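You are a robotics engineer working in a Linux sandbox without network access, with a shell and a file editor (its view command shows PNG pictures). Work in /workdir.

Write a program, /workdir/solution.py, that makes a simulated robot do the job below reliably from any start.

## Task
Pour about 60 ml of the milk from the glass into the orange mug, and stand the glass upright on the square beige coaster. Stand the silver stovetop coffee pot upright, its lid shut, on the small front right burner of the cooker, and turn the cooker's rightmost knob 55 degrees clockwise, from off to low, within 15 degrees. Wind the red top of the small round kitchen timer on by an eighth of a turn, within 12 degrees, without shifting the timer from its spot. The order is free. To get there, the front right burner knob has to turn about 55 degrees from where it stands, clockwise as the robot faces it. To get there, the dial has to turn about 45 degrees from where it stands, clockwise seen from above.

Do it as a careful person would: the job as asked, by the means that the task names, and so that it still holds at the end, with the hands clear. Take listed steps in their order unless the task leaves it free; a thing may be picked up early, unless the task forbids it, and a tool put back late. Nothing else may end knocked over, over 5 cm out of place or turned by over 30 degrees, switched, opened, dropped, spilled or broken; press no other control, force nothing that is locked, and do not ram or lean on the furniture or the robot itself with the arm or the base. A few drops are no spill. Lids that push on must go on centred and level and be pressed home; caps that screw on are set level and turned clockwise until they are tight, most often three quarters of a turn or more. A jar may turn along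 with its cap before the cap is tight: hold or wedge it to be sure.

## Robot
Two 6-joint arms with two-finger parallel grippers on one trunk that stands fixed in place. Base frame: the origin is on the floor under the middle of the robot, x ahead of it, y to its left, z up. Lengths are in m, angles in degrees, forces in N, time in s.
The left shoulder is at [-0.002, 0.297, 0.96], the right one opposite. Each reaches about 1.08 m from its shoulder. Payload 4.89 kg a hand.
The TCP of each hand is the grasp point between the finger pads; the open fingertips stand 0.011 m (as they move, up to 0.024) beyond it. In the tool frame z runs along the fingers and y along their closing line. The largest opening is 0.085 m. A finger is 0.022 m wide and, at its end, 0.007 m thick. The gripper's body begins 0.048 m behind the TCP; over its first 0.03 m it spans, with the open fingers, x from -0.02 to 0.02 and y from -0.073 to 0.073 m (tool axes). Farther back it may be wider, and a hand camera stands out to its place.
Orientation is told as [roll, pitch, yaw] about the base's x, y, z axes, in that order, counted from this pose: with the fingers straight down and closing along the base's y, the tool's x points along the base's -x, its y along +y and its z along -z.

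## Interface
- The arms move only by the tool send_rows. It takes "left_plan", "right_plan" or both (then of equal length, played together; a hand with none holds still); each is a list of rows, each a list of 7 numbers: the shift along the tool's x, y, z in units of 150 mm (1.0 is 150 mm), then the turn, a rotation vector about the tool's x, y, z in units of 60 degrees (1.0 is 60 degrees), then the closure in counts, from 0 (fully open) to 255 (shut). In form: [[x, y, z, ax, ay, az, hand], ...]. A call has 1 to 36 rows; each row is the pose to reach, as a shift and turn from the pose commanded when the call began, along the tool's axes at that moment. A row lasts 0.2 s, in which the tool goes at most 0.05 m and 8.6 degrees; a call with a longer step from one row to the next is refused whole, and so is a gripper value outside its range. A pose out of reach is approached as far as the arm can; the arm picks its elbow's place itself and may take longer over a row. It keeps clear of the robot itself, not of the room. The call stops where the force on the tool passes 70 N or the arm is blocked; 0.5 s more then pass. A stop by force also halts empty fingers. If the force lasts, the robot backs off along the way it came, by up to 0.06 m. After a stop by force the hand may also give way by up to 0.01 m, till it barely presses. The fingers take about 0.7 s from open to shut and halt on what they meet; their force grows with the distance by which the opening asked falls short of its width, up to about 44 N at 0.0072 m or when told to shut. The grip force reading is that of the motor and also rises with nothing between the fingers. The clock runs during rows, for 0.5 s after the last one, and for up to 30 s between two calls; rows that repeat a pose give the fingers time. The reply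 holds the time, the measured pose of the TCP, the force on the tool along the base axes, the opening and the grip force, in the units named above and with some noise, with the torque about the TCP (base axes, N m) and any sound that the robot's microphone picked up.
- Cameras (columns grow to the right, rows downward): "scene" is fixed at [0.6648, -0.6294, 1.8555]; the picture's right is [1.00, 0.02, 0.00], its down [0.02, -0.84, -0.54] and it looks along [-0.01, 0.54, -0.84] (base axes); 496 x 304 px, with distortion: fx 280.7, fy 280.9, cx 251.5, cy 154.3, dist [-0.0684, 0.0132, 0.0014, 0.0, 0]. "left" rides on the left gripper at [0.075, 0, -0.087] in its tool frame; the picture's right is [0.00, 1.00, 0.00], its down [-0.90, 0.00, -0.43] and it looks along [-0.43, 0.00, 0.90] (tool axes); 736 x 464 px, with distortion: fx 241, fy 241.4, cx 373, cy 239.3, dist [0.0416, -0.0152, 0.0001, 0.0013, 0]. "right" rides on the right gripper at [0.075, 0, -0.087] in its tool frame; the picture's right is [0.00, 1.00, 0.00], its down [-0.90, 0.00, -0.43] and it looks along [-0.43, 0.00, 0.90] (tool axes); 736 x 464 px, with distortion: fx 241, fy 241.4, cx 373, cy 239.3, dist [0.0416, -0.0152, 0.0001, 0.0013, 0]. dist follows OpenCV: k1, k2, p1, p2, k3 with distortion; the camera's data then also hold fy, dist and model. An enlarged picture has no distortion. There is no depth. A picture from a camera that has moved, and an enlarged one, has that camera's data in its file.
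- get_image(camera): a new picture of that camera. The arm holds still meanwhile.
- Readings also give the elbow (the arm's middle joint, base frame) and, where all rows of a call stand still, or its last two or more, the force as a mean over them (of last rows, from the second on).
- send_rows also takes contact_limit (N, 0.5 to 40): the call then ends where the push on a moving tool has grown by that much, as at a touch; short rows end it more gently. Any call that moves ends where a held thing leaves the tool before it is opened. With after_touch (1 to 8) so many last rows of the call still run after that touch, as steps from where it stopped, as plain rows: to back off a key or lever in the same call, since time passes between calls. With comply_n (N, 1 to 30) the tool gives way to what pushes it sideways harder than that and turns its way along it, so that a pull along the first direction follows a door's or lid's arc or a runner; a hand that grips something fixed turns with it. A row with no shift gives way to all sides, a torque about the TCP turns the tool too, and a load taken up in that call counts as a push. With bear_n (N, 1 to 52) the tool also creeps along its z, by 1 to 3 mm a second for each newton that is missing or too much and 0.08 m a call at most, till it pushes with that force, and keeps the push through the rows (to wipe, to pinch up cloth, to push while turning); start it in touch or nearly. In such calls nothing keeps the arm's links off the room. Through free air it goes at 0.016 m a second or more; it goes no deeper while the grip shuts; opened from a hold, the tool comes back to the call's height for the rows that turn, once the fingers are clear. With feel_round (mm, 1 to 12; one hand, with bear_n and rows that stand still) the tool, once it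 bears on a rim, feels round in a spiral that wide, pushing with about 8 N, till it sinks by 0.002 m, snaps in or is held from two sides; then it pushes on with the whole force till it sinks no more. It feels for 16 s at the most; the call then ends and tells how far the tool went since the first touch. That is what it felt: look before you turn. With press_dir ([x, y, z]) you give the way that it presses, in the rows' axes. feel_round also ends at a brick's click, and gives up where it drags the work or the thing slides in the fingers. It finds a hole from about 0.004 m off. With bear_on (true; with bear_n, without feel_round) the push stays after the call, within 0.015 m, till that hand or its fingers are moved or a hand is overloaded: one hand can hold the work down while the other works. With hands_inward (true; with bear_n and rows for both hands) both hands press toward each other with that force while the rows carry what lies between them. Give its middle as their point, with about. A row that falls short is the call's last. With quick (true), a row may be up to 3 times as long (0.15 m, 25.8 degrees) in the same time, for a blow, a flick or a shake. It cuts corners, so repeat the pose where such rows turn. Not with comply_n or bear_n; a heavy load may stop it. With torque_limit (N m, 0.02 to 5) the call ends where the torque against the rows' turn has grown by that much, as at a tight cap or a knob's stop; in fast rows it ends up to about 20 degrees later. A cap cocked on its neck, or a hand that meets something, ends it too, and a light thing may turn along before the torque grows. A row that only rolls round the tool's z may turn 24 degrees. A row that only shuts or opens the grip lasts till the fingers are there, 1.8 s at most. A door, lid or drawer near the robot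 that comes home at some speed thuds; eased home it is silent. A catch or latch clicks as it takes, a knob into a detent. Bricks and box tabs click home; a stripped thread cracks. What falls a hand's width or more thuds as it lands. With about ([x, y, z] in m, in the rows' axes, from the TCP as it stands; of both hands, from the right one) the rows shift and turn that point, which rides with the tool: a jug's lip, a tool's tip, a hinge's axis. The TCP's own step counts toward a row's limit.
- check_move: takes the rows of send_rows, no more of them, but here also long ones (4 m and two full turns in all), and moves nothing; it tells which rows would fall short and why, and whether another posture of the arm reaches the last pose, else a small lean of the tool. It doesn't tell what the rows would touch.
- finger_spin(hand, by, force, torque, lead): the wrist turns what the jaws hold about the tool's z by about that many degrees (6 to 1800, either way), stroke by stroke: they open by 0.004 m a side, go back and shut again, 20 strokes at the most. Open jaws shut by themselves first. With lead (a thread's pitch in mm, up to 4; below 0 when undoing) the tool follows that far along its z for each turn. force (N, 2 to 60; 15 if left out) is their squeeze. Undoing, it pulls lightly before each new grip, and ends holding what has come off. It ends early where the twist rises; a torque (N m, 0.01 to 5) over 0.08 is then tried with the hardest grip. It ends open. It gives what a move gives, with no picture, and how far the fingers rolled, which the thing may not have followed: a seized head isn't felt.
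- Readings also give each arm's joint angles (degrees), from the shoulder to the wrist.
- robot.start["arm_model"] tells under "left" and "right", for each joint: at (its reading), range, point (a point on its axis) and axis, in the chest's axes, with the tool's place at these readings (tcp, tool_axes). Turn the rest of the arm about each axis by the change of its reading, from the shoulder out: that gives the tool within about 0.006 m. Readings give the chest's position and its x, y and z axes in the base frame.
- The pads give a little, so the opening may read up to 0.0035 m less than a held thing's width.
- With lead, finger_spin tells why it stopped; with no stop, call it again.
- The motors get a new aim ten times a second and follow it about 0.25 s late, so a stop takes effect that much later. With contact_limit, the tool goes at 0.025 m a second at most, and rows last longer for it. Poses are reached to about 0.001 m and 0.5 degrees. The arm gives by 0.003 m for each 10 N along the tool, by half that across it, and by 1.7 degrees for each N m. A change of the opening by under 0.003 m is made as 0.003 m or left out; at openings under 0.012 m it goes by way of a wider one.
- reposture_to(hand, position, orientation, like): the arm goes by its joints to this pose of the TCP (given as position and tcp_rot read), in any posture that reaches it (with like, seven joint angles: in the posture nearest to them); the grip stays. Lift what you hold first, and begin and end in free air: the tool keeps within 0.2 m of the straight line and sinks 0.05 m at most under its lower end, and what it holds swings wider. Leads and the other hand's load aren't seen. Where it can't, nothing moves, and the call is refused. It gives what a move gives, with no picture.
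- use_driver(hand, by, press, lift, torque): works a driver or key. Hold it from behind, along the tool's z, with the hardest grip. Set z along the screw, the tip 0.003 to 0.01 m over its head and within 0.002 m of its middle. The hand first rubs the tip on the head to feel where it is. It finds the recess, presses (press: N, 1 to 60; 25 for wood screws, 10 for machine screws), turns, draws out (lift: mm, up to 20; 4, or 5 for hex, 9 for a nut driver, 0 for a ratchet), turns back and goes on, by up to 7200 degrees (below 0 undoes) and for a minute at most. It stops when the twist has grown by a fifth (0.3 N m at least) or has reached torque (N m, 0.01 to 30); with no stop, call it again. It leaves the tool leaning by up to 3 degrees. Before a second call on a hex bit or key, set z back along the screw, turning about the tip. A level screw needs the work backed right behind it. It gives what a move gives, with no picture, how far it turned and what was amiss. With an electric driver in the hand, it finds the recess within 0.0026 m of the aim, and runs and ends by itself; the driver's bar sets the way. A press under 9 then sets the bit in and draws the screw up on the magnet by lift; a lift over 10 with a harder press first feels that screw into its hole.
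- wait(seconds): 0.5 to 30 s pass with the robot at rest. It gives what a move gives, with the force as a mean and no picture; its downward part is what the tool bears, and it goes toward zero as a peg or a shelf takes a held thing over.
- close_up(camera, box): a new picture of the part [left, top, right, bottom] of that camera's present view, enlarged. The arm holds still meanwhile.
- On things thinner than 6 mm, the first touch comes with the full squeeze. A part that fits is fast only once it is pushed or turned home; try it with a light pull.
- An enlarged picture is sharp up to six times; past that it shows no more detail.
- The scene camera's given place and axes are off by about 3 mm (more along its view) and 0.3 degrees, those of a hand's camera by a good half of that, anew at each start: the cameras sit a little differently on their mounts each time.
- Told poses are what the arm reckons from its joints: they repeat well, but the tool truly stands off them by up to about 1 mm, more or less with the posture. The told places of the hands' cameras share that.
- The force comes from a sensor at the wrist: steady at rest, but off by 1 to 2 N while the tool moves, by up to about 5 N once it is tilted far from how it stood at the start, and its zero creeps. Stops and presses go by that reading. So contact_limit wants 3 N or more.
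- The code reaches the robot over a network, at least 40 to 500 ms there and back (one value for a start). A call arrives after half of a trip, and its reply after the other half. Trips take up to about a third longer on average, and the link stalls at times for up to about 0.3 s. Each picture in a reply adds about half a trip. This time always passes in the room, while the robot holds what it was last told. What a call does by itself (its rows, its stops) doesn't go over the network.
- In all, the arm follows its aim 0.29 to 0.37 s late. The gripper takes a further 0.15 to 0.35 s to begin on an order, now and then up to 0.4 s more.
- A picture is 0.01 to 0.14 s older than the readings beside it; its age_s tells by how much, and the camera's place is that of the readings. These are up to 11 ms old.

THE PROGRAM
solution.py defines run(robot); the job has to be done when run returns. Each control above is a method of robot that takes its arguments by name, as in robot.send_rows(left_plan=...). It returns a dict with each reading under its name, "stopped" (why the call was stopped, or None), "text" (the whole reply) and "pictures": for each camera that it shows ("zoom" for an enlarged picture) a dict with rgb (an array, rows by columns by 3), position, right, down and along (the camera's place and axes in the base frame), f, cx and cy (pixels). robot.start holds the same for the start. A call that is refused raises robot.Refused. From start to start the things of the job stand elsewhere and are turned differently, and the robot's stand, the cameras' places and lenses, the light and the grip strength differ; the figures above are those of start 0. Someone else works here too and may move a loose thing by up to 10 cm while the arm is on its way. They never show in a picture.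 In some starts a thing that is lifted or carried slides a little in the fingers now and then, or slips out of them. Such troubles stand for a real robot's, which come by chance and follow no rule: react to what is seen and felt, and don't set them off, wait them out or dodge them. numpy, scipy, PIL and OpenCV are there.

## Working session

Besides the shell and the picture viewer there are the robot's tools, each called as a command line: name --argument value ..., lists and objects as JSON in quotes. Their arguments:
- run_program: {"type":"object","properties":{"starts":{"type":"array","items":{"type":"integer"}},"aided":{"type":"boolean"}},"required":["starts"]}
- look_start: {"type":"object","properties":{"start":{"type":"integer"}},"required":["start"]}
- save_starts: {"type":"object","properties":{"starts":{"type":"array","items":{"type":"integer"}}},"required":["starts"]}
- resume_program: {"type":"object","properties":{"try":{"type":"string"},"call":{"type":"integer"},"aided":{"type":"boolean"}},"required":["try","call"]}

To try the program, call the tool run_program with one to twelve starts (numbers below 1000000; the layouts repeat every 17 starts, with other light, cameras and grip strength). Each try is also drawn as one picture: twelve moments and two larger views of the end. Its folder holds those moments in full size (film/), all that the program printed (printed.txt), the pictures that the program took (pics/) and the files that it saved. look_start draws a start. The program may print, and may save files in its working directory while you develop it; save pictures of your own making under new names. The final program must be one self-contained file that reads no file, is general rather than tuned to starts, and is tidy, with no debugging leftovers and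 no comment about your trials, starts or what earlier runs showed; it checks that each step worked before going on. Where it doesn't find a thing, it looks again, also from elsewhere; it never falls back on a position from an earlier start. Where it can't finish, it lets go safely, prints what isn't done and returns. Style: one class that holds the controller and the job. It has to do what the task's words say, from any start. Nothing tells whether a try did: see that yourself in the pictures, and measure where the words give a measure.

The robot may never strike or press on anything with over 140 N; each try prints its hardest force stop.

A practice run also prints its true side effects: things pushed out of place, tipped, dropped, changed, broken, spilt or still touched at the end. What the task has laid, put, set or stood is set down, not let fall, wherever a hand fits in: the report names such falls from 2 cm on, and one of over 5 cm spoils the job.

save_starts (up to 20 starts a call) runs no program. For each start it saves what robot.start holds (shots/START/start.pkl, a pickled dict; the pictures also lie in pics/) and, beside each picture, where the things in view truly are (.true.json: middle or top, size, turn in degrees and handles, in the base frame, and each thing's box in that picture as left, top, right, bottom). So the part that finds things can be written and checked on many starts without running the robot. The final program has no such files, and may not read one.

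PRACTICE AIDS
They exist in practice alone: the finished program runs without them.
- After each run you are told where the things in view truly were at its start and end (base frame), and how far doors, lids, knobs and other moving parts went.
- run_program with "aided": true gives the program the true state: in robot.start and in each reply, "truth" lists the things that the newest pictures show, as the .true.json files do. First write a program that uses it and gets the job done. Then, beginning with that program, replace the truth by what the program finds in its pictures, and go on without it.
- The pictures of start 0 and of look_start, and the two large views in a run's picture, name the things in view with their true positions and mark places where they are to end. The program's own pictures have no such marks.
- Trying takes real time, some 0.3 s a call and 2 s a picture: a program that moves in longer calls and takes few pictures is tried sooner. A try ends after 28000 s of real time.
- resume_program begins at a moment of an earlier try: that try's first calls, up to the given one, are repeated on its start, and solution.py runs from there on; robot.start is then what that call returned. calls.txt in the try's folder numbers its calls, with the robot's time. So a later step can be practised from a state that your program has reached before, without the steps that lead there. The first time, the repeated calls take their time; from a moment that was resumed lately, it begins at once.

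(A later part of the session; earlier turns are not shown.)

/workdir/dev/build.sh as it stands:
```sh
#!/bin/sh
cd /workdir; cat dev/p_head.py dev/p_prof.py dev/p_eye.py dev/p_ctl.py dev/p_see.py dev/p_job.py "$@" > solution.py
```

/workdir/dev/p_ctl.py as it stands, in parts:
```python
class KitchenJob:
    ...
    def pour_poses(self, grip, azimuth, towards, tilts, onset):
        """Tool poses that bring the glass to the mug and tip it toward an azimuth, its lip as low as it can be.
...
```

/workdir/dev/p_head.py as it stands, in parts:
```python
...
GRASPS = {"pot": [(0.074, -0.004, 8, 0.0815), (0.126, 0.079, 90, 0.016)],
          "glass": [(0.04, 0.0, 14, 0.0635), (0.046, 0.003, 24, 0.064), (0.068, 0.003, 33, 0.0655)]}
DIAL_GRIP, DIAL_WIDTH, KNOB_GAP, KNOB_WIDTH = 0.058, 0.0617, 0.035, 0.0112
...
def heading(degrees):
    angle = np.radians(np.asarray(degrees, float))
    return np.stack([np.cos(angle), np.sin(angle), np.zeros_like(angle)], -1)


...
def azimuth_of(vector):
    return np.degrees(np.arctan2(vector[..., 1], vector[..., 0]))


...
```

```bash
cd /workdir; sed -i 's/\[(0.04, 0.0, 14, 0.0635), (0.046, 0.003, 24, 0.064)/[(0.042, 0.0, 17, 0.0635), (0.048, 0.003, 25, 0.064)/' dev/p_head.py; dev/build.sh; python3 dev/fake.py 2>&1 | sed 's/take_pot.*pot:\([lr]\)/pot:\1/' | cut -c1-200
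cat > dev/x_log.py <<'E'


# DEV logging wrapper
import time as _time
_KEYS = (('glass', 'milk glass', 0), ('mug', 'mug', 0.0195), ('pot', 'stovetop coffee pot', 0.019), ('timer', 'kitchen timer', 0), ('coaster', 'coaster', 0), ('shaker', 'salt shaker', 0))
_log = open('log.txt', 'w')
def L(*a): print(*a, file=_log, flush=True)
class _Robot:
    def __init__(s, r):
        s.r, s.start, s.Refused, s.T, s.n, s.t = r, r.start, r.Refused, {}, 0, 0; s.note(r.start)
    def note(s, d):
        for t in d.get('truth', []): s.T[t['name']] = t
        s.t = d.get('t', s.t)
    def __getattr__(s, k):
        def call(**a):
            d = getattr(s.r, k)(**a); s.n += 1; s.note(d)
            extra = [l for l in d['text'].split('\n') if l.startswith(('heard', 'stopped'))]
            if extra: L(f'   #{s.n} t{s.t}', k, [e[:110] for e in extra])
            return d
        return call
_Base = KitchenJob
class KitchenJob(_Base):
    def __init__(s, robot): super().__init__(_Robot(robot)); s.last = 0
    def tag(s): return f'#{s.robot.n} t{s.robot.t:.0f}'
    def err(s, name, pose=None):
        pose = s.things.get(name) if pose is None else pose
        if pose is None: return 'none'
        out = f'{np.round(pose[:3, 3], 3)} yaw {azimuth_of(pose[:3, 0]):.0f}'
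        for n, k, off in _KEYS:
            if n == name and k in s.robot.T:
                t = s.robot.T[k]; p = np.array(t['centre']) - off * heading(t['yaw']); p[2] = t['foot_top_z'][0]
                out += f' err {np.round((pose[:3, 3] - p) * 1000, 1)}' + (f" dyaw {(azimuth_of(pose[:3, 0]) - t['yaw'] + 180) % 360 - 180:.0f}" if off else '') + (f" TILT {t['tilt']}" if t['tilt'] else '')
        return out
    def fit(s, *a):
        r = super().fit(*a); s.last = r[1]; return r
    def find_cooker(s):
        super().find_cooker(); t = s.robot.T.get('front right burner')
        L(s.tag(), 'cooker', s.burner, t and np.round((s.burner - t['top']) * 1000, 1))
    def confirm(s, name, pose, views):
        r = super().confirm(name, pose, views); L(s.tag(), 'confirm', name, r, round(s.last, 2), s.err(name, None if r else pose)); return r
    def spot(s, hand, name):
        r = super().spot(hand, name); L(s.tag(), 'spot', name, r is not None, round(s.last, 2), s.err(name), np.round(s.milk[-1:], 1) if name == 'glass' else ''); return r
    def watch(s):
        t = _time.process_time(); r = super().watch(); L(s.tag(), 'watch', r, f'{_time.process_time() - t:.1f}s'); return r
    def check_load(s, hand):
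        r = super().check_load(hand); n, g = s.held[hand]
        L(s.tag(), 'load', n, 'slid' if r else '', s.state[hand + '_finger_gap'], s.err(n, s.pose(hand) @ g), np.round(s.milk, 1) if n == 'glass' else ''); return r
    def take(s, name, hand, sideways, grasp, width):
        L(s.tag(), 'take', name, hand, sideways, width); super().take(name, hand, sideways, grasp, width)
    def plan_pour(s, hand, grip, onset, end, start):
        o = super().plan_pour(hand, grip, onset, end, start)
        s.pour_note = f'az {o[0]:.0f} gamma {o[1] - o[0]:.0f} lift {s.pour_poses(grip, *o, np.zeros(1), onset)[1] * 1000:.0f} onset {onset:.1f} end {end:.1f}'
        L(s.tag(), 'plan pour', s.pour_note); return o
    def pour(s, hand):
        before = np.median(s.milk); super().pour(hand); print('pour', s.pour_note, f'milk {before:.1f} ->', np.round(s.milk, 1))
    def read_knob(s, hand, knob):
        r = super().read_knob(hand, knob); t = s.robot.T.get('front right burner knob')
        L(s.tag(), 'knob', s.knob_at, t and (t['now'], np.round((r - t['centre'] + [0.013, 0, 0]) * 1000, 1))); return r
    def sight_timer(s, hand, yaw):
        r = super().sight_timer(hand, yaw); L(s.tag(), 'timer yaw', yaw, 'mark', r[1], s.robot.T.get('dial', {}).get('now')); return r
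    def attempt(s, step):
        L(s.tag(), '==', step.__name__); super().attempt(step)
    def recover(s):
        L(s.tag(), 'RECOVER'); super().recover()
    def work(s):
        try: super().work()
        finally: print(f'poured {(s.milk_at_first or 0) - np.median(s.milk or [0]):.1f} of {s.milk_at_first or 0:.0f} knob {s.knob_at:.0f} wound {s.wound:.0f} t {s.robot.t:.0f}')
E
dev/build.sh dev/x_log.py
```

```text
0 [] sim 157 cpu 1 way:23 pot:l81.5/ take_glass:r14 set_down_glass:r21 pour:r34 gamma:-80 lift 12 glass:r63.5/ turn_knob:l29 wind_timer:r37 [] []
1 [] sim 149 cpu 1 way:19 pot:l81.5/ take_glass:r14 set_down_glass:r25 pour:r39 gamma:60 lift 11 glass:r63.5/ turn_knob:l35 wind_timer:r46 [] []
2 [] sim 155 cpu 1 way:21 pot:l81.5/ take_glass:r14 set_down_glass:r25 pour:r39 gamma:-80 lift 11 glass:r63.5/ turn_knob:l29 wind_timer:r46 [] []
3 [] sim 129 cpu 1 pot:l16.0/ way:19 take_glass:r14 set_down_glass:r19 pour:r39 gamma:-70 lift 11 glass:r63.5/ turn_knob:l29 wind_timer:r46 [] []
4 [] sim 142 cpu 2 pot:l81.5/ way:20 take_glass:r14 set_down_glass:r21 pour:r20 gamma:-40 lift 12 glass:r63.5/ turn_knob:l29 wind_timer:r40 [] []
5 [] sim 157 cpu 1 way:23 pot:l81.5/ take_glass:r14 set_down_glass:r21 pour:r36 gamma:-60 lift 11 glass:r63.5/ turn_knob:l30 wind_timer:r46 [] []
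6 [] sim 151 cpu 1 way:19 pot:l81.5/ take_glass:r14 set_down_glass:r21 pour:r39 gamma:70 lift 11 glass:r63.5/ turn_knob:l19 wind_timer:r46 [] []
7 [] sim 149 cpu 1 way:25 pot:l81.5/ take_glass:r14 set_down_glass:r21 pour:r39 gamma:60 lift 11 glass:r63.5/ turn_knob:l29 wind_timer:r40 [] []
8 [] sim 152 cpu 1 way:17 pot:r81.5/ take_glass:r14 set_down_glass:r21 pour:r37 gamma:60 lift 11 glass:r63.5/ turn_knob:l29 wind_timer:r46 [] []
9 [] sim 127 cpu 1 pot:l16.0/ way:25 take_glass:r22 set_down_glass:r50 pour:r27 gamma:80 lift 23 glass:r65.5/ turn_knob:l29 wind_timer:r42 [] []
10 [] sim 154 cpu 1 way:25 pot:l81.5/ take_glass:r14 set_down_glass:r21 pour:r38 gamma:-60 lift 12 glass:r63.5/ turn_knob:l43 wind_timer:r46 [] []
11 [] sim 152 cpu 1 way:22 pot:l81.5/ take_glass:r14 set_down_glass:r21 pour:r38 gamma:70 lift 12 glass:r63.5/ turn_knob:l29 wind_timer:l44 [] []
12 [] sim 150 cpu 1 way:25 pot:l81.5/ take_glass:r14 set_down_glass:r21 pour:r39 gamma:70 lift 11 glass:r63.5/ turn_knob:l29 wind_timer:r46 [] []
13 [] sim 155 cpu 1 way:20 pot:l81.5/ take_glass:r12 set_down_glass:r21 pour:r39 gamma:-80 lift 11 glass:r63.5/ turn_knob:l22 wind_timer:r46 [] []
14 [] sim 148 cpu 1 way:23 pot:l81.5/ take_glass:r14 set_down_glass:r25 pour:r38 gamma:60 lift 12 glass:r63.5/ turn_knob:l29 wind_timer:r46 [] []
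15 [] sim 150 cpu 1 way:22 pot:l16.0/ take_glass:r14 set_down_glass:r21 pour:r36 gamma:-60 lift 11 glass:r63.5/ turn_knob:l29 wind_timer:r44 [] []
16 [] sim 140 cpu 1 way:23 pot:l16.0/ take_glass:r14 set_down_glass:r21 pour:r38 gamma:60 lift 12 glass:r63.5/ turn_knob:l29 wind_timer:r38 [] []
```

run_program --starts '[18,26]' --aided true

```text
start 18: the program ran to its end; ended at 63 s after 81 calls; force stops 0; side effects: none; picture: runs/008_start18/film.png
truly, at the start (base frame, m): milk glass middle [0.727, -0.095, 0.96], turned 95.0 degrees; mug middle [0.803, 0.054, 0.958], turned 146.0 degrees; coaster middle [0.507, -0.453, 0.913], turned 115.0 degrees; stovetop coffee pot middle [0.611, 0.072, 0.985], turned -133.0 degrees; front right burner top [0.595, 0.33, 0.928], turned -90.0 degrees; front right burner knob middle [0.955, 0.21, 1.05], turned to 0.0 degrees (shut 0.0, open 165.0); dial middle [0.522, -0.194, 0.958], turned to 0.0 degrees (shut 0.0, open 355.0); kitchen timer middle [0.522, -0.194, 0.927], turned 99.0 degrees; stovetop coffee pot lid middle [0.623, 0.087, 1.065], turned to -0.0 degrees (shut 0.0, open 105.0)
truly, at the end (base frame, m): milk glass middle [0.727, -0.095, 0.96], turned 95.0 degrees; mug middle [0.803, 0.054, 0.958], turned 146.0 degrees; coaster middle [0.507, -0.453, 0.913], turned 115.0 degrees; stovetop coffee pot middle [0.611, 0.072, 0.985], turned -133.0 degrees; front right burner top [0.595, 0.33, 0.928], turned -90.0 degrees; front right burner knob middle [0.955, 0.21, 1.05], turned to 0.0 degrees (shut 0.0, open 165.0); dial middle [0.522, -0.194, 0.958], turned to 0.0 degrees (shut 0.0, open 355.0); kitchen timer middle [0.522, -0.194, 0.927], turned 99.0 degrees; stovetop coffee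 pot lid middle [0.623, 0.087, 1.065], turned to -0.0 degrees (shut 0.0, open 105.0)
truly, parts that move: front right burner knob turns from 0 (shut) to 165 (open) degrees: 0 at the start, 0 to 0 on the way, 0 at the end; dial turns from 0 (shut) to 355 (open) degrees: 0 at the start, 0 to 0 on the way, 0 at the end; stovetop coffee pot lid turns from 0 (shut) to 105 (open) degrees: -0 at the start, -0 to -0 on the way, -0 at the end; back right burner knob turns from 0 (shut) to 165 (open) degrees: 0 at the start, 0 to 0 on the way, 0 at the end; pan cabinet drawer slides from 0 (shut) to 404 (open) mm: 0 at the start, 0 to 0 on the way, 0 at the end
Trouble: something has been moved.
Trouble: something has been moved.
Trouble: something has been moved.
poured 0.0 of 0 knob 0 wound 0 t 63
Giving up: the left arm has no clear way.
Not done: the coffee pot is not on its burner; the milk is not poured; the glass is not on the coaster; the knob is not at low; the timer is not wound.

start 26: the program ran to its end; ended at 200 s after 190 calls; force stops 0; side effects: moka pot is still touched; picture: runs/008_start26/film.png
truly, at the start (base frame, m): milk glass middle [0.689, -0.135, 0.96], turned 137.0 degrees; mug middle [0.869, 0.0, 0.958], turned 123.0 degrees; coaster middle [0.617, -0.39, 0.913], turned -17.0 degrees; stovetop coffee pot middle [0.695, 0.083, 0.985], turned 149.0 degrees; front right burner top [0.645, 0.33, 0.928], turned -90.0 degrees; front right burner knob middle [1.005, 0.21, 1.05], turned to 0.0 degrees (shut 0.0, open 165.0); dial middle [0.573, -0.145, 0.958], turned to 0.0 degrees (shut 0.0, open 355.0); kitchen timer middle [0.573, -0.145, 0.927], turned -173.0 degrees; stovetop coffee pot lid middle [0.712, 0.075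, 1.065], turned to -0.0 degrees (shut 0.0, open 105.0)
truly, at the end (base frame, m): milk glass middle [0.62, -0.391, 0.967], turned 102.0 degrees; mug middle [0.869, 0.0, 0.958], turned 123.0 degrees; coaster middle [0.617, -0.39, 0.913], turned -17.0 degrees; stovetop coffee pot middle [0.62, 0.302, 1.014], turned 167.0 degrees; front right burner top [0.645, 0.33, 0.928], turned -90.0 degrees; front right burner knob middle [1.005, 0.21, 1.05], turned to 0.0 degrees (shut 0.0, open 165.0); dial middle [0.573, -0.145, 0.958], turned to 0.0 degrees (shut 0.0, open 355.0); kitchen timer middle [0.573, -0.145, 0.927], turned -173.0 degrees; stovetop coffee pot lid middle [0.652, 0.296, 1.089], turned to -0.0 degrees (shut 0.0, open 105.0); back right burner knob middle [1.005, 0.33, 1.05], turned to 0.0 degrees (shut 0.0, open 165.0)
truly, parts that move: front right burner knob turns from 0 (shut) to 165 (open) degrees: 0 at the start, 0 to 0 on the way, 0 at the end; dial turns from 0 (shut) to 355 (open) degrees: 0 at the start, 0 to 0 on the way, 0 at the end; stovetop coffee pot lid turns from 0 (shut) to 105 (open) degrees: -0 at the start, -0 to -0 on the way, -0 at the end; back right burner knob turns from 0 (shut) to 165 (open) degrees: 0 at the start, 0 to 0 on the way, 0 at the end; pan cabinet drawer slides from 0 (shut) to 404 (open) mm: 0 at the start, 0 to 0 on the way, 0 at the end; dill shaker flap turns from 0 (shut) to 130 (open) degrees: -0 at the start, -0 to -0 on the way, -0 at the end
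Trouble: something has been moved.
pour az 26 gamma 90 lift 31 onset 48.1 end 65.7 milk 144.3 -> [64.7]
Trouble: the pot is not where it was.
Trouble: the fingers met something on their way to the pot.
Trouble: the fingers met something on their way to the pot.
Trouble: the load did not come to stand.
poured 78.1 of 144 knob 0 wound 0 t 200
Giving up: the load did not come to stand.
Not done: the coffee pot is not on its burner; the knob is not at low; the timer is not wound.
```

```bash
cd /workdir; cat runs/008_start18/log.txt | cut -c1-170 | head -50; echo; cat runs/008_start26/log.txt | cut -c1-170
```

```text
#4 t3 cooker [0.5937152 0.3216704 0.928    ] [-1.3 -8.3  0. ]
#8 t3 confirm timer True 0.76 [ 0.521 -0.195  0.91 ] yaw 0 err [-0.8 -1.2  0. ]
#9 t3 confirm mug True 0.7 [0.817 0.039 0.91 ] yaw 145 err [-2.5 -4.   0. ] dyaw -1
#10 t3 confirm pot True 0.71 [0.623 0.088 0.91 ] yaw -130 err [-0.8  1.8  0. ] dyaw 3
#11 t3 confirm glass True 0.7 [ 0.725 -0.092  0.91 ] yaw 0 err [-2.3  3.2  0. ]
#14 t3 confirm coaster True 0.38 [0.595 0.324 0.928] yaw 6 err [ 87.7 776.7  18. ]
#15 t3 confirm shaker True 0.44 [ 0.858 -0.393  0.91 ] yaw 0
#15 t3 == place_pot
#15 t3 take pot left True 0.0815
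#23 t16 confirm coaster True 0.4 [0.609 0.304 0.928] yaw -16 err [102.  756.7  18. ]
#24 t16 confirm shaker True 0.49 [ 0.861 -0.401  0.91 ] yaw 0
#24 t16 watch True 0.8s
#24 t16 RECOVER
#32 t23 confirm coaster True 0.38 [0.597 0.319 0.928] yaw 10 err [ 90.  771.9  18. ]
#32 t23 watch True 0.7s
#36 t23 confirm timer True 0.73 [ 0.521 -0.195  0.91 ] yaw 0 err [-0.8 -1.2  0. ]
#37 t23 confirm mug True 0.7 [0.817 0.039 0.91 ] yaw 145 err [-2.2 -4.   0. ] dyaw -1
#38 t23 confirm pot True 0.71 [0.623 0.088 0.91 ] yaw -130 err [-1.1  2.1  0. ] dyaw 3
#39 t23 confirm glass True 0.71 [ 0.725 -0.091  0.91 ] yaw 0 err [-2.4  3.6  0. ]
#40 t23 confirm coaster True 0.34 [0.608 0.311 0.928] yaw 15 err [101.2 763.9  18. ]
#41 t23 confirm shaker True 0.49 [ 0.861 -0.401  0.91 ] yaw 0
#41 t23 == serve_milk
#41 t23 plan pour az -47 gamma -50 lift 15 onset 48.0 end 74.0
#41 t23 take glass left True 0.0635
#48 t36 confirm coaster True 0.41 [0.583 0.326 0.928] yaw -41 err [ 76.  779.1  18. ]
#48 t36 watch True 0.6s
#48 t36 RECOVER
#58 t49 confirm coaster True 0.43 [0.597 0.321 0.928] yaw -29 err [ 90.  773.6  18. ]
#58 t49 watch True 0.7s
#62 t49 confirm timer True 0.74 [ 0.522 -0.196  0.91 ] yaw 0 err [-0.5 -1.5  0. ]
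#63 t49 confirm mug True 0.71 [0.817 0.039 0.91 ] yaw 145 err [-2.6 -4.3  0. ] dyaw -1
#64 t49 confirm pot True 0.72 [0.624 0.088 0.91 ] yaw -131 err [-0.3  2.1  0. ] dyaw 2
#65 t49 confirm glass True 0.69 [ 0.725 -0.091  0.91 ] yaw 0 err [-2.   3.6  0. ]
#68 t49 confirm coaster True 0.41 [0.597 0.321 0.928] yaw -30 err [ 90.4 773.9  18. ]
#69 t49 confirm shaker True 0.47 [ 0.859 -0.392  0.91 ] yaw 0 err [-4.4  7.7  0. ]
#69 t49 == place_pot
#69 t49 take pot left True 0.0815
#77 t58 confirm coaster True 0.42 [0.608 0.327 0.928] yaw 42 err [101.2 779.9  18. ]
#79 t58 confirm shaker True 0.47 [ 0.861 -0.401  0.91 ] yaw 0 err [-2.1 -0.7  0. ]
#79 t58 watch True 0.9s
#79 t58 RECOVER

#4 t3 cooker [0.6429952 0.3261248 0.928    ] [-2.  -3.9  0. ]
#8 t3 confirm timer True 0.74 [ 0.574 -0.145  0.91 ] yaw 0 err [ 1.3 -0.4  0. ]
#9 t3 confirm mug True 0.67 [ 0.882 -0.018  0.91 ] yaw 127 err [ 2.  -1.2  0. ] dyaw 4
#10 t3 confirm pot True 0.56 [0.712 0.073 0.91 ] yaw 150 err [0.9 0.  0. ] dyaw 1
#11 t3 confirm glass True 0.62 [ 0.69  -0.135  0.91 ] yaw 0 err [ 1.  -0.1  0. ]
#12 t3 confirm coaster True 0.8 [ 0.619 -0.392  0.91 ] yaw -16 err [ 2.1 -2.2  0. ]
#13 t3 confirm shaker True 0.48 [ 0.801 -0.401  0.91 ] yaw 0
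#13 t3 == place_pot
#13 t3 take pot left False 0.016
#20 t13 confirm glass True 0.34 [ 0.585 -0.096  0.91 ] yaw 0 err [-104.2   38.7    0. ]
#20 t13 watch True 0.7s
#20 t13 RECOVER
#25 t17 confirm glass True 0.61 [ 0.69  -0.135  0.91 ] yaw 0 err [ 1.5 -0.2  0. ]
#25 t17 watch True 0.6s
#29 t17 confirm timer True 0.73 [ 0.574 -0.145  0.91 ] yaw 0 err [ 1.3 -0.4  0. ]
#30 t17 confirm mug True 0.66 [ 0.88  -0.017  0.91 ] yaw 125 err [-0.  -0.9  0. ] dyaw 2
#31 t17 confirm pot True 0.58 [0.712 0.073 0.91 ] yaw 150 err [ 1.2 -0.3  0. ] dyaw 1
#32 t17 confirm glass True 0.61 [ 0.69  -0.135  0.91 ] yaw 0 err [ 1.5 -0.2  0. ]
#33 t17 confirm coaster True 0.79 [ 0.619 -0.393  0.91 ] yaw -16 err [ 2.4 -2.7  0. ]
#34 t17 confirm shaker True 0.48 [ 0.802 -0.401  0.91 ] yaw 0
#34 t17 == serve_milk
#34 t17 plan pour az 26 gamma 90 lift 32 onset 48.0 end 74.0
#34 t17 take glass right True 0.0655
#39 t29 watch False 0.5s
#40 t29 spot glass True 0.53 [ 0.688 -0.137  0.912] yaw 0 err [-1.2 -2.   1.8] [148.1]
#42 t32 spot glass True 0.56 [ 0.688 -0.136  0.912] yaw 0 err [-0.7 -1.2  1.7] [146.4]
#45 t37 spot glass True 0.49 [ 0.69  -0.137  0.91 ] yaw 0 err [ 1.  -2.  -0.4] [142.2]
#48 t41 load glass  0.0649 [ 0.69  -0.137  0.929] yaw -0 err [ 0.3 -1.9 -0.2] [148.1 146.4 142.2 141.4]
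#48 t41 plan pour az 26 gamma 90 lift 31 onset 48.1 end 65.7
#50 t46 load glass  0.0649 [ 0.936 -0.156  0.952] yaw -12 err [-0.3 -1.5  0.5] [148.1 146.4 142.2 141.4 133.9]
#53 t46 watch False 0.5s
#54 t46 spot mug True 0.5 [ 0.879 -0.015  0.908] yaw 125 err [-0.3  1.  -2.2] dyaw 2 
#59 t53 watch False 0.5s
#62 t67 load glass  0.0649 [ 0.936 -0.154  0.953] yaw -13 err [-0.9 -2.  -0.1] [64.7]
#64 t73 load glass  0.0649 [ 0.619 -0.392  0.942] yaw -35 err [-0.7 -0.4 -0.4] [64.7 66.2]
#67 t73 watch False 0.5s
   #69 t78.6 send_rows ['stopped in row 9 (right hand): the force on the tool changed by as much as was asked; the commanded pose now l']
#72 t82 spot glass True 0.54 [ 0.619 -0.393  0.917] yaw -35 err [-0.7 -1.7  0.2] [81.6]
#77 t88 watch False 0.5s
#77 t88 == place_pot
#77 t88 take pot left False 0.016
#81 t92 watch False 0.5s
#82 t92 spot pot True 0.51 [0.708 0.074 0.914] yaw 149 err [-3.1  1.2  4.2] dyaw 0 
#84 t95 spot pot True 0.52 [0.71  0.074 0.912] yaw 150 err [-1.4  0.7  2.2] dyaw 1 
#88 t104 load pot  0.0141 [0.71  0.074 0.932] yaw 150 err [ 4.4 -1.8 21.5] dyaw -0 TILT 9 
#89 t109 load pot  0.0141 [0.643 0.328 0.959] yaw 170 err [16.3 24.4 34.8] dyaw 20 TILT 14 
#92 t109 watch False 0.5s
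   #94 t114.1 send_rows ['stopped in row 9 (left hand): the force on the tool changed by as much as was asked; the commanded pose now li']
#97 t118 spot pot False 0.18 [0.643 0.325 0.928] yaw 170 err [ 0.7 24.3  0. ] dyaw 19 
#97 t118 RECOVER
#102 t120 confirm pot True 0.68 [0.644 0.297 0.928] yaw 167 err [ 1.5 -4.1  0. ] dyaw 16
#102 t120 watch True 0.6s
#106 t120 confirm timer True 0.76 [ 0.574 -0.145  0.91 ] yaw 0 err [ 1.3 -0.4  0. ]
#107 t120 confirm mug True 0.66 [ 0.883 -0.018  0.908] yaw 123 err [ 3.3 -1.3 -2.2] dyaw 0
#108 t120 confirm pot True 0.67 [0.643 0.301 0.928] yaw 170 err [-0.  -0.1  0. ] dyaw 19
#109 t120 confirm glass True 0.51 [ 0.621 -0.392  0.917] yaw -35 err [ 1.3 -0.5  0.2]
#110 t120 confirm coaster True 0.52 [ 0.62 -0.39  0.91] yaw -16 err [ 2.8 -0.2  0. ]
#111 t120 confirm shaker True 0.46 [ 0.802 -0.401  0.91 ] yaw 0 err [ 1.6 -1.2  0. ]
#111 t120 == place_pot
#111 t120 take pot left False 0.016
#115 t127 watch False 0.5s
#116 t127 spot pot True 0.49 [0.64  0.301 0.931] yaw 170 err [-2.3  0.7  3.1] dyaw 19 
#118 t130 spot pot True 0.39 [0.634 0.306 0.937] yaw 170 err [-8.6  5.   8.6] dyaw 19 
   #120 t134.1 send_rows ['stopped in row 11 (left hand): the force on the tool changed by as much as was asked; the commanded pose now l']
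#120 t134 RECOVER
#127 t140 confirm pot True 0.67 [0.643 0.3   0.928] yaw 170 err [-0.1 -0.5  0. ] dyaw 19
#127 t140 watch True 0.6s
#131 t140 confirm timer True 0.75 [ 0.574 -0.145  0.91 ] yaw 0 err [ 1.2 -0.4  0. ]
#132 t140 confirm mug True 0.66 [ 0.883 -0.018  0.908] yaw 123 err [ 3.  -1.3 -2.2] dyaw 0
#133 t140 confirm pot True 0.67 [0.643 0.3   0.928] yaw 170 err [ 0.2 -0.5  0. ] dyaw 19
#134 t140 confirm glass True 0.52 [ 0.621 -0.392  0.917] yaw -35 err [ 1.3 -0.9  0.2]
#135 t140 confirm coaster True 0.52 [ 0.62 -0.39  0.91] yaw -17 err [ 3.1 -0.2  0. ]
#136 t140 confirm shaker True 0.47 [ 0.802 -0.401  0.91 ] yaw 0 err [ 1.6 -0.8  0. ]
#136 t140 == place_pot
#136 t140 take pot left False 0.016
#140 t146 watch False 0.5s
#141 t146 spot pot True 0.59 [0.642 0.301 0.931] yaw 170 err [-0.9  0.3  2.6] dyaw 19 
#143 t149 spot pot True 0.53 [0.641 0.301 0.931] yaw 170 err [-1.2  0.3  2.6] dyaw 19 
   #145 t153.4 send_rows ['stopped in row 11 (left hand): the force on the tool changed by as much as was asked; the commanded pose now l']
#145 t153 RECOVER
#151 t159 watch False 0.5s
#155 t159 confirm timer True 0.74 [ 0.574 -0.145  0.91 ] yaw 0 err [ 0.8 -0.4  0. ]
#156 t159 confirm mug True 0.67 [ 0.883 -0.018  0.908] yaw 123 err [ 3.8 -1.8 -2.2] dyaw 0
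#157 t159 confirm pot True 0.7 [0.64  0.299 0.931] yaw 171 err [-2.3 -1.7  2.6] dyaw 20
#158 t159 confirm glass True 0.51 [ 0.621 -0.392  0.917] yaw -35 err [ 1.3 -1.2  0.2]
#159 t159 confirm coaster True 0.51 [ 0.62  -0.391  0.91 ] yaw -16 err [ 3.1 -1.2  0. ]
#160 t159 confirm shaker True 0.48 [ 0.802 -0.402  0.91 ] yaw 0 err [ 2.3 -2.   0. ]
#160 t159 == place_pot
#160 t159 take pot left False 0.016
#164 t165 watch False 0.5s
#165 t165 spot pot True 0.61 [0.642 0.301 0.931] yaw 171 err [-0.6 -0.1  2.6] dyaw 20 
#167 t168 spot pot True 0.49 [0.642 0.301 0.93 ] yaw 171 err [-0.6  0.3  1.8] dyaw 20 
#171 t177 load pot  0.0141 [0.642 0.3   0.95 ] yaw 171 err [ 3.2  3.6 21.5] dyaw 4 TILT 9 
#172 t178 load pot  0.0141 [0.643 0.327 0.954] yaw 170 err [ 5.8  3.6 25.6] dyaw 3 TILT 11 
#175 t178 watch False 0.4s
   #177 t182.3 send_rows ['stopped in row 3 (left hand): the force on the tool changed by as much as was asked; the commanded pose now li']
   #179 t184.9 send_rows ['stopped in row 2 (left hand): the force on the tool changed by as much as was asked; the commanded pose now li']
   #181 t187.6 send_rows ['stopped in row 2 (left hand): the force on the tool changed by as much as was asked; the commanded pose now li']
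#182 t189 RECOVER
   #185 t193.1 send_rows ['stopped in row 2 (left hand): the force on the tool changed by as much as was asked; the commanded pose now li']
   #187 t195.8 send_rows ['stopped in row 3 (left hand): the force on the tool changed by as much as was asked; the commanded pose now li']
   #189 t198.5 send_rows ['stopped in row 3 (left hand): the force on the tool changed by as much as was asked; the commanded pose now li']
```

View /workdir/runs/008_start26/film.png

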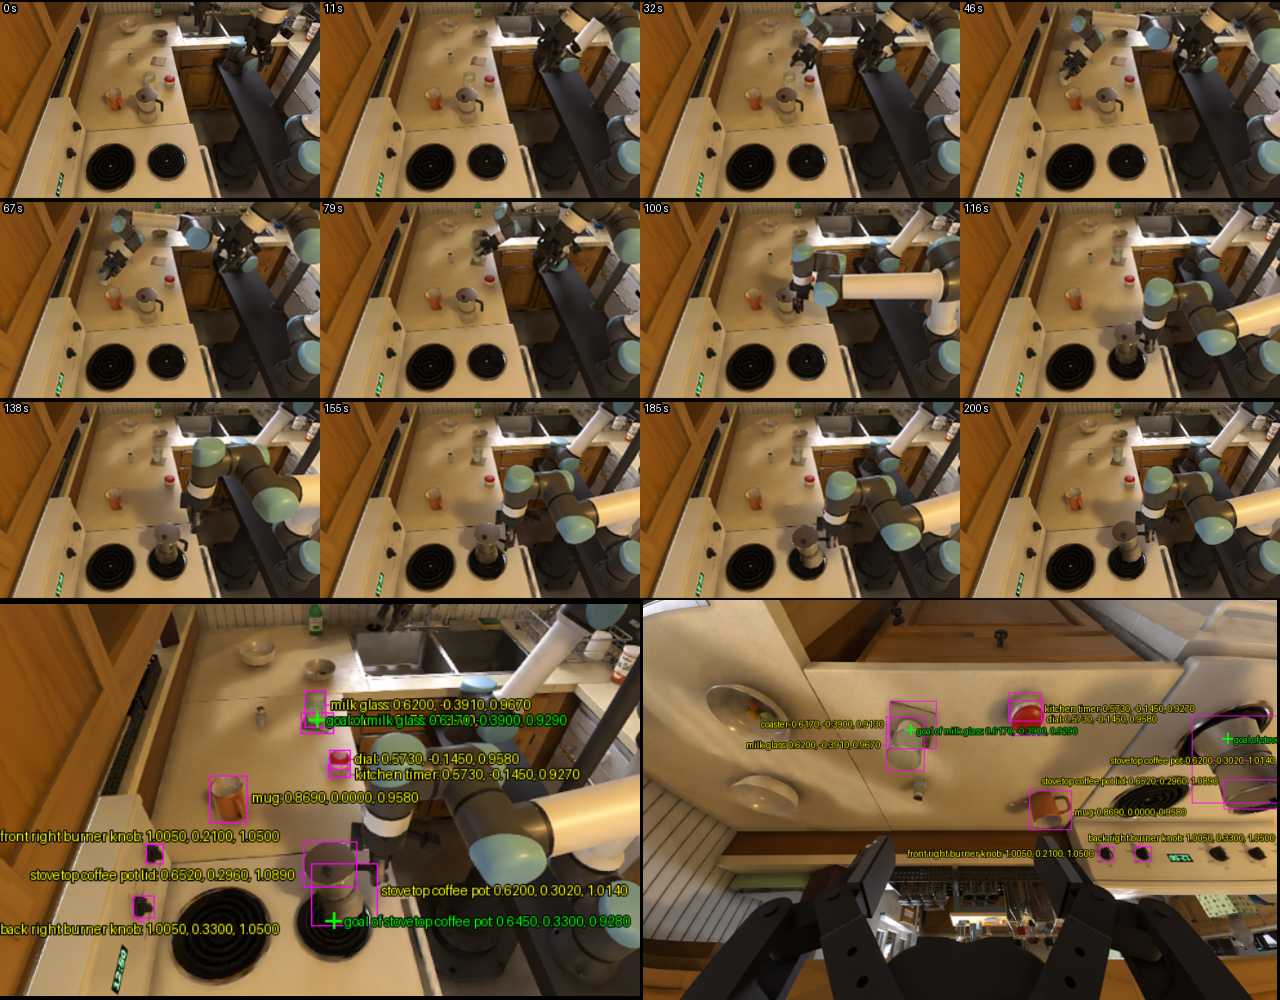

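```bash
cd /workdir; ls dev runs; wc -l dev/p_*.py; cat dev/p_head.py
```

```text
dev:
base.py
build.sh
fake.py
geo.py
kin.py
mont.py
p_ctl.py
p_eye.py
p_head.py
p_job.py
p_prof.py
p_see.py
plan_test.py
t_common.py
x_exp1.py
x_log.py
x_pour.py
x_survey.py
x_truth.py

runs:
002_start0
003_start0
004_start0
005_start0
006_start1
006_start10
006_start11
006_start12
006_start2
006_start3
006_start4
006_start5
006_start6
006_start7
006_start8
006_start9
007_start11
007_start12
007_start13
007_start14
007_start2
007_start3
007_start4
007_start8
008_start18
008_start26
  326 dev/p_ctl.py
  183 dev/p_eye.py
  180 dev/p_head.py
  271 dev/p_job.py
   31 dev/p_prof.py
  178 dev/p_see.py
 1169 total
"""Pour milk, put the coffee pot on the burner, turn the knob to low and wind the timer."""
from contextlib import suppress

import cv2
import numpy as np
from scipy.ndimage import gaussian_filter1d, maximum_filter
from scipy.spatial.transform import Rotation

AHEAD, LEFT, UP = np.eye(3)
HANDS = ("left", "right")
CAMERAS = (*HANDS, "scene")
FINGERS_DOWN = np.diag([-1.0, 1.0, -1.0])
FINGERS_AHEAD = np.array([[0.0, 0.0, 1.0], [0.0, -1.0, 0.0], [1.0, 0.0, 0.0]])
OPEN = 0.085
SURE = 0.33

# The job.
POUR_ML = 60.0
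KNOB_TURN = 55.0
TIMER_TURN = 45.0
LIP_SHORT, LIP_ASIDE = 0.016, 0.01
ROOM_BY_ROUND = (0.012, 0.007, 0.004, 0.003, 0.003, 0.003)

# The arm's links.
UPPER_ARM, FOREARM, WRIST_OFFSET, WRIST_LINK, TOOL_LENGTH = 0.425, 0.392, 0.134, 0.1, 0.242

# The furniture, as boxes whose x and y count from the middle of the front right burner.
COUNTER, BURNER_TOP = 0.91, 0.928
FURNITURE = np.array([
    [[-0.14, -2.0, 0.0], [1.0, 2.0, COUNTER]],
    [[-0.24, -0.19, 0.0], [0.45, 0.57, 0.92]],
    [[-0.09, -0.1, 0.0], [0.33, 0.48, BURNER_TOP]],
    [[0.365, -0.195, 0.0], [0.6, 0.575, 1.155]],
    [[0.345, -0.05, 1.025], [0.6, 0.53, 1.075]],
    [[0.44, -2.0, 0.0], [1.0, 2.0, 1.3]],
    [[0.3, -2.0, 1.32], [1.0, 2.0, 2.5]],
    [[-1.0, -2.0, 0.0], [1.0, -0.93, 0.97]],
    [[-1.0, -2.0, 0.0], [1.0, -1.2, 2.5]]])
KNOB_FROM_BURNER = np.array([0.347, -0.12, 0.122])
KNOB_AXES = np.array([UP, LEFT, -AHEAD]).T
WORKTOP_MIDDLE, WORKTOP_REACH = np.array([0.145, -0.44]), np.array([0.285, 0.49])
LOOKOUTS = ([0, 0, 0], [0.12, -0.13, -0.04], [0.12, 0.1, -0.04], [-0.06, -0.06, -0.06])

# The loose things, as upright cylinders (x, y, radius, foot, top); a handle lies along x.
SOLIDS = {
    "timer": [(0, 0, 0.031, 0, 0.063)],
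    "mug": [(0, 0, 0.04, 0, 0.095), (0.052, 0, 0.011, 0.012, 0.087), (0.068, 0, 0.013, 0.015, 0.084)],
    "pot": [(0, 0, 0.05, 0, 0.025), (0, 0, 0.045, 0.025, 0.125), (0, 0, 0.051, 0.125, 0.158),
            (0, -0.027, 0.011, 0.158, 0.178), (0.062, 0, 0.009, 0.13, 0.152), (0.079, 0, 0.011, 0.085, 0.15)],
    "glass": [(0, 0, 0.034, 0, 0.1)],
    "coaster": [(0, 0, 0.06, 0, 0.007)],
    "shaker": [(0, 0, 0.022, 0, 0.07)]}
GLASS_TOP, GLASS_FLOOR, MUG_TOP, COASTER_TOP = 0.1, 0.009, 0.095, 0.007

# Grasps, best first: height of the TCP, its distance from the axis, pitch of the fingers, and the width gripped.
# A pitch of 90 stands for the grasp of the pot's handle from above.
GRASPS = {"pot": [(0.074, -0.004, 8, 0.0815), (0.126, 0.079, 90, 0.016)],
          "glass": [(0.042, 0.0, 17, 0.0635), (0.048, 0.003, 25, 0.064), (0.068, 0.003, 33, 0.0655)]}
DIAL_GRIP, DIAL_WIDTH, KNOB_GAP, KNOB_WIDTH = 0.058, 0.0617, 0.035, 0.0112


def spin(axis, degrees):
    """Rotation matrix, or a stack of them, about an axis."""
    angle = np.radians(np.asarray(degrees, float))[..., None]
    return Rotation.from_rotvec(angle * np.asarray(axis, float)).as_matrix()


def heading(degrees):
    angle = np.radians(np.asarray(degrees, float))
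    return np.stack([np.cos(angle), np.sin(angle), np.zeros_like(angle)], -1)


def frame(position, axes=np.eye(3)):
    """Homogeneous pose, or a stack of them."""
    position, axes = np.asarray(position, float), np.asarray(axes, float)
    pose = np.zeros(np.broadcast_shapes(position.shape[:-1], axes.shape[:-2]) + (4, 4))
    pose[..., :3, :3], pose[..., :3, 3], pose[..., 3, 3] = axes, position, 1.0
    return pose


def shifted(pose, by):
    return frame(pose[..., :3, 3] + by, pose[..., :3, :3])


def backed(pose, by):
    """The pose drawn back along the fingers."""
    return shifted(pose, -by * pose[..., :3, 2])


def apply(pose, points):
    return points @ np.swapaxes(pose[..., :3, :3], -1, -2) + pose[..., None, :3, 3]


def turned(pose, pivot, axis, degrees):
    turn = spin(axis, degrees)
    return frame(pivot - turn @ pivot, turn) @ pose


def apart(first, second):
    """The level distance between two poses."""
    return np.linalg.norm(first[..., :2, 3] - second[..., :2, 3], axis=-1)


def azimuth_of(vector):
    return np.degrees(np.arctan2(vector[..., 1], vector[..., 0]))


def side_axes(azimuth, pitch):
    """Tool axes with the camera on top and the fingers pointing along the azimuth, pitched down."""
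    return spin(UP, azimuth) @ spin([0, 1, 0], pitch) @ FINGERS_AHEAD


def line(start, goal, step=0.04, turn=7.5, eased=False):
    """Poses along the straight way from start (left out) to goal."""
    shift = goal[:3, 3] - start[:3, 3]
    twist = Rotation.from_matrix(start[:3, :3].T @ goal[:3, :3]).as_rotvec()
    rows = max(np.linalg.norm(shift) / step, np.degrees(np.linalg.norm(twist)) / turn)
    count = int(np.ceil(rows * np.pi / 2 + 1 if eased else max(rows, 1)))
    share = np.arange(1, count + 1)[:, None] / count
    if eased:
        share = (1 - np.cos(np.pi * share)) / 2
    return frame(start[:3, 3] + share * shift, start[:3, :3] @ Rotation.from_rotvec(share * twist).as_matrix())


def through(poses, **pace):
    return np.concatenate([line(a, b, **pace) for a, b in zip(poses, poses[1:])])


def inner_radius(height):
    return 0.0266 + 0.05 * height


def outer_radius(height):
    return 0.0288 + 0.047 * height


def milk_at_level(level):
    """Millilitres in the upright glass when the milk stands this high over its foot."""
    low, high = inner_radius(GLASS_FLOOR), inner_radius(level)
    return 1e6 * np.pi * (level - GLASS_FLOOR) * (low * low + low * high + high * high) / 3


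def tilt_that_keeps(millilitres):
    """The tilt at which the glass holds just this much."""
    tilts = np.arange(88.0, 4.0, -0.5)
    slab = (GLASS_TOP - GLASS_FLOOR) / 100
    height = GLASS_FLOOR + slab * (np.arange(100) + 0.5)
    radius = inner_radius(height)
    chord = inner_radius(GLASS_TOP) - (GLASS_TOP - height) / np.tan(np.radians(tilts))[:, None]
    angle = np.arccos(np.clip(chord / radius, -1, 1))
    kept = 1e6 * slab * (radius ** 2 * (angle - np.sin(2 * angle) / 2)).sum(1)
    return float(np.interp(millilitres, kept, tilts))


def hand_balls(gap):
    """The hand as balls (x, y, z, radius) in the tool frame."""
    half, reach = gap / 2, 0.013 * (1 - (gap / OPEN) ** 2)
    balls = [(0.075, 0, -0.097, 0.025), (0.05, 0, -0.122, 0.018), (0, 0, -0.095, 0.038), (0, 0, -0.125, 0.04),
             (-0.036, 0, -0.082, 0.018)]
    for side in (-1, 1):
        balls += [(x, side * (half + 0.004), z + reach, 0.005) for x in (-0.007, 0.007) for z in (0.007, -0.003, -0.013)]
        balls += [(0, side * (half + 0.009), reach - 0.024, 0.013), (0, side * (half + 0.02), reach - 0.039, 0.015),
                  (0, side * (half / 2 + 0.042), -0.06, 0.015), (0, side * 0.058, -0.083, 0.016)]
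        balls += [(x, side * (half / 2 + 0.012), -0.056, 0.011) for x in (-0.01, 0.01)]
    return np.array(balls)


def load_balls(name):
    """A carried thing as small balls on its surface, in its own frame."""
    balls = []
    for x, y, radius, foot, top in SOLIDS[name]:
        for z in np.linspace(foot, top, int((top - foot) / (0.0125 if name == "glass" else 0.03)) + 2):
            if radius < 0.015:
                balls.append([[x, y, z, radius]])
            else:
                ring = heading(np.arange(0, 360, 22.5)) * (outer_radius(z) if name == "glass" else radius)
                balls.append(np.c_[ring + [x, y, z], np.zeros(len(ring))])
    return np.concatenate(balls)
```

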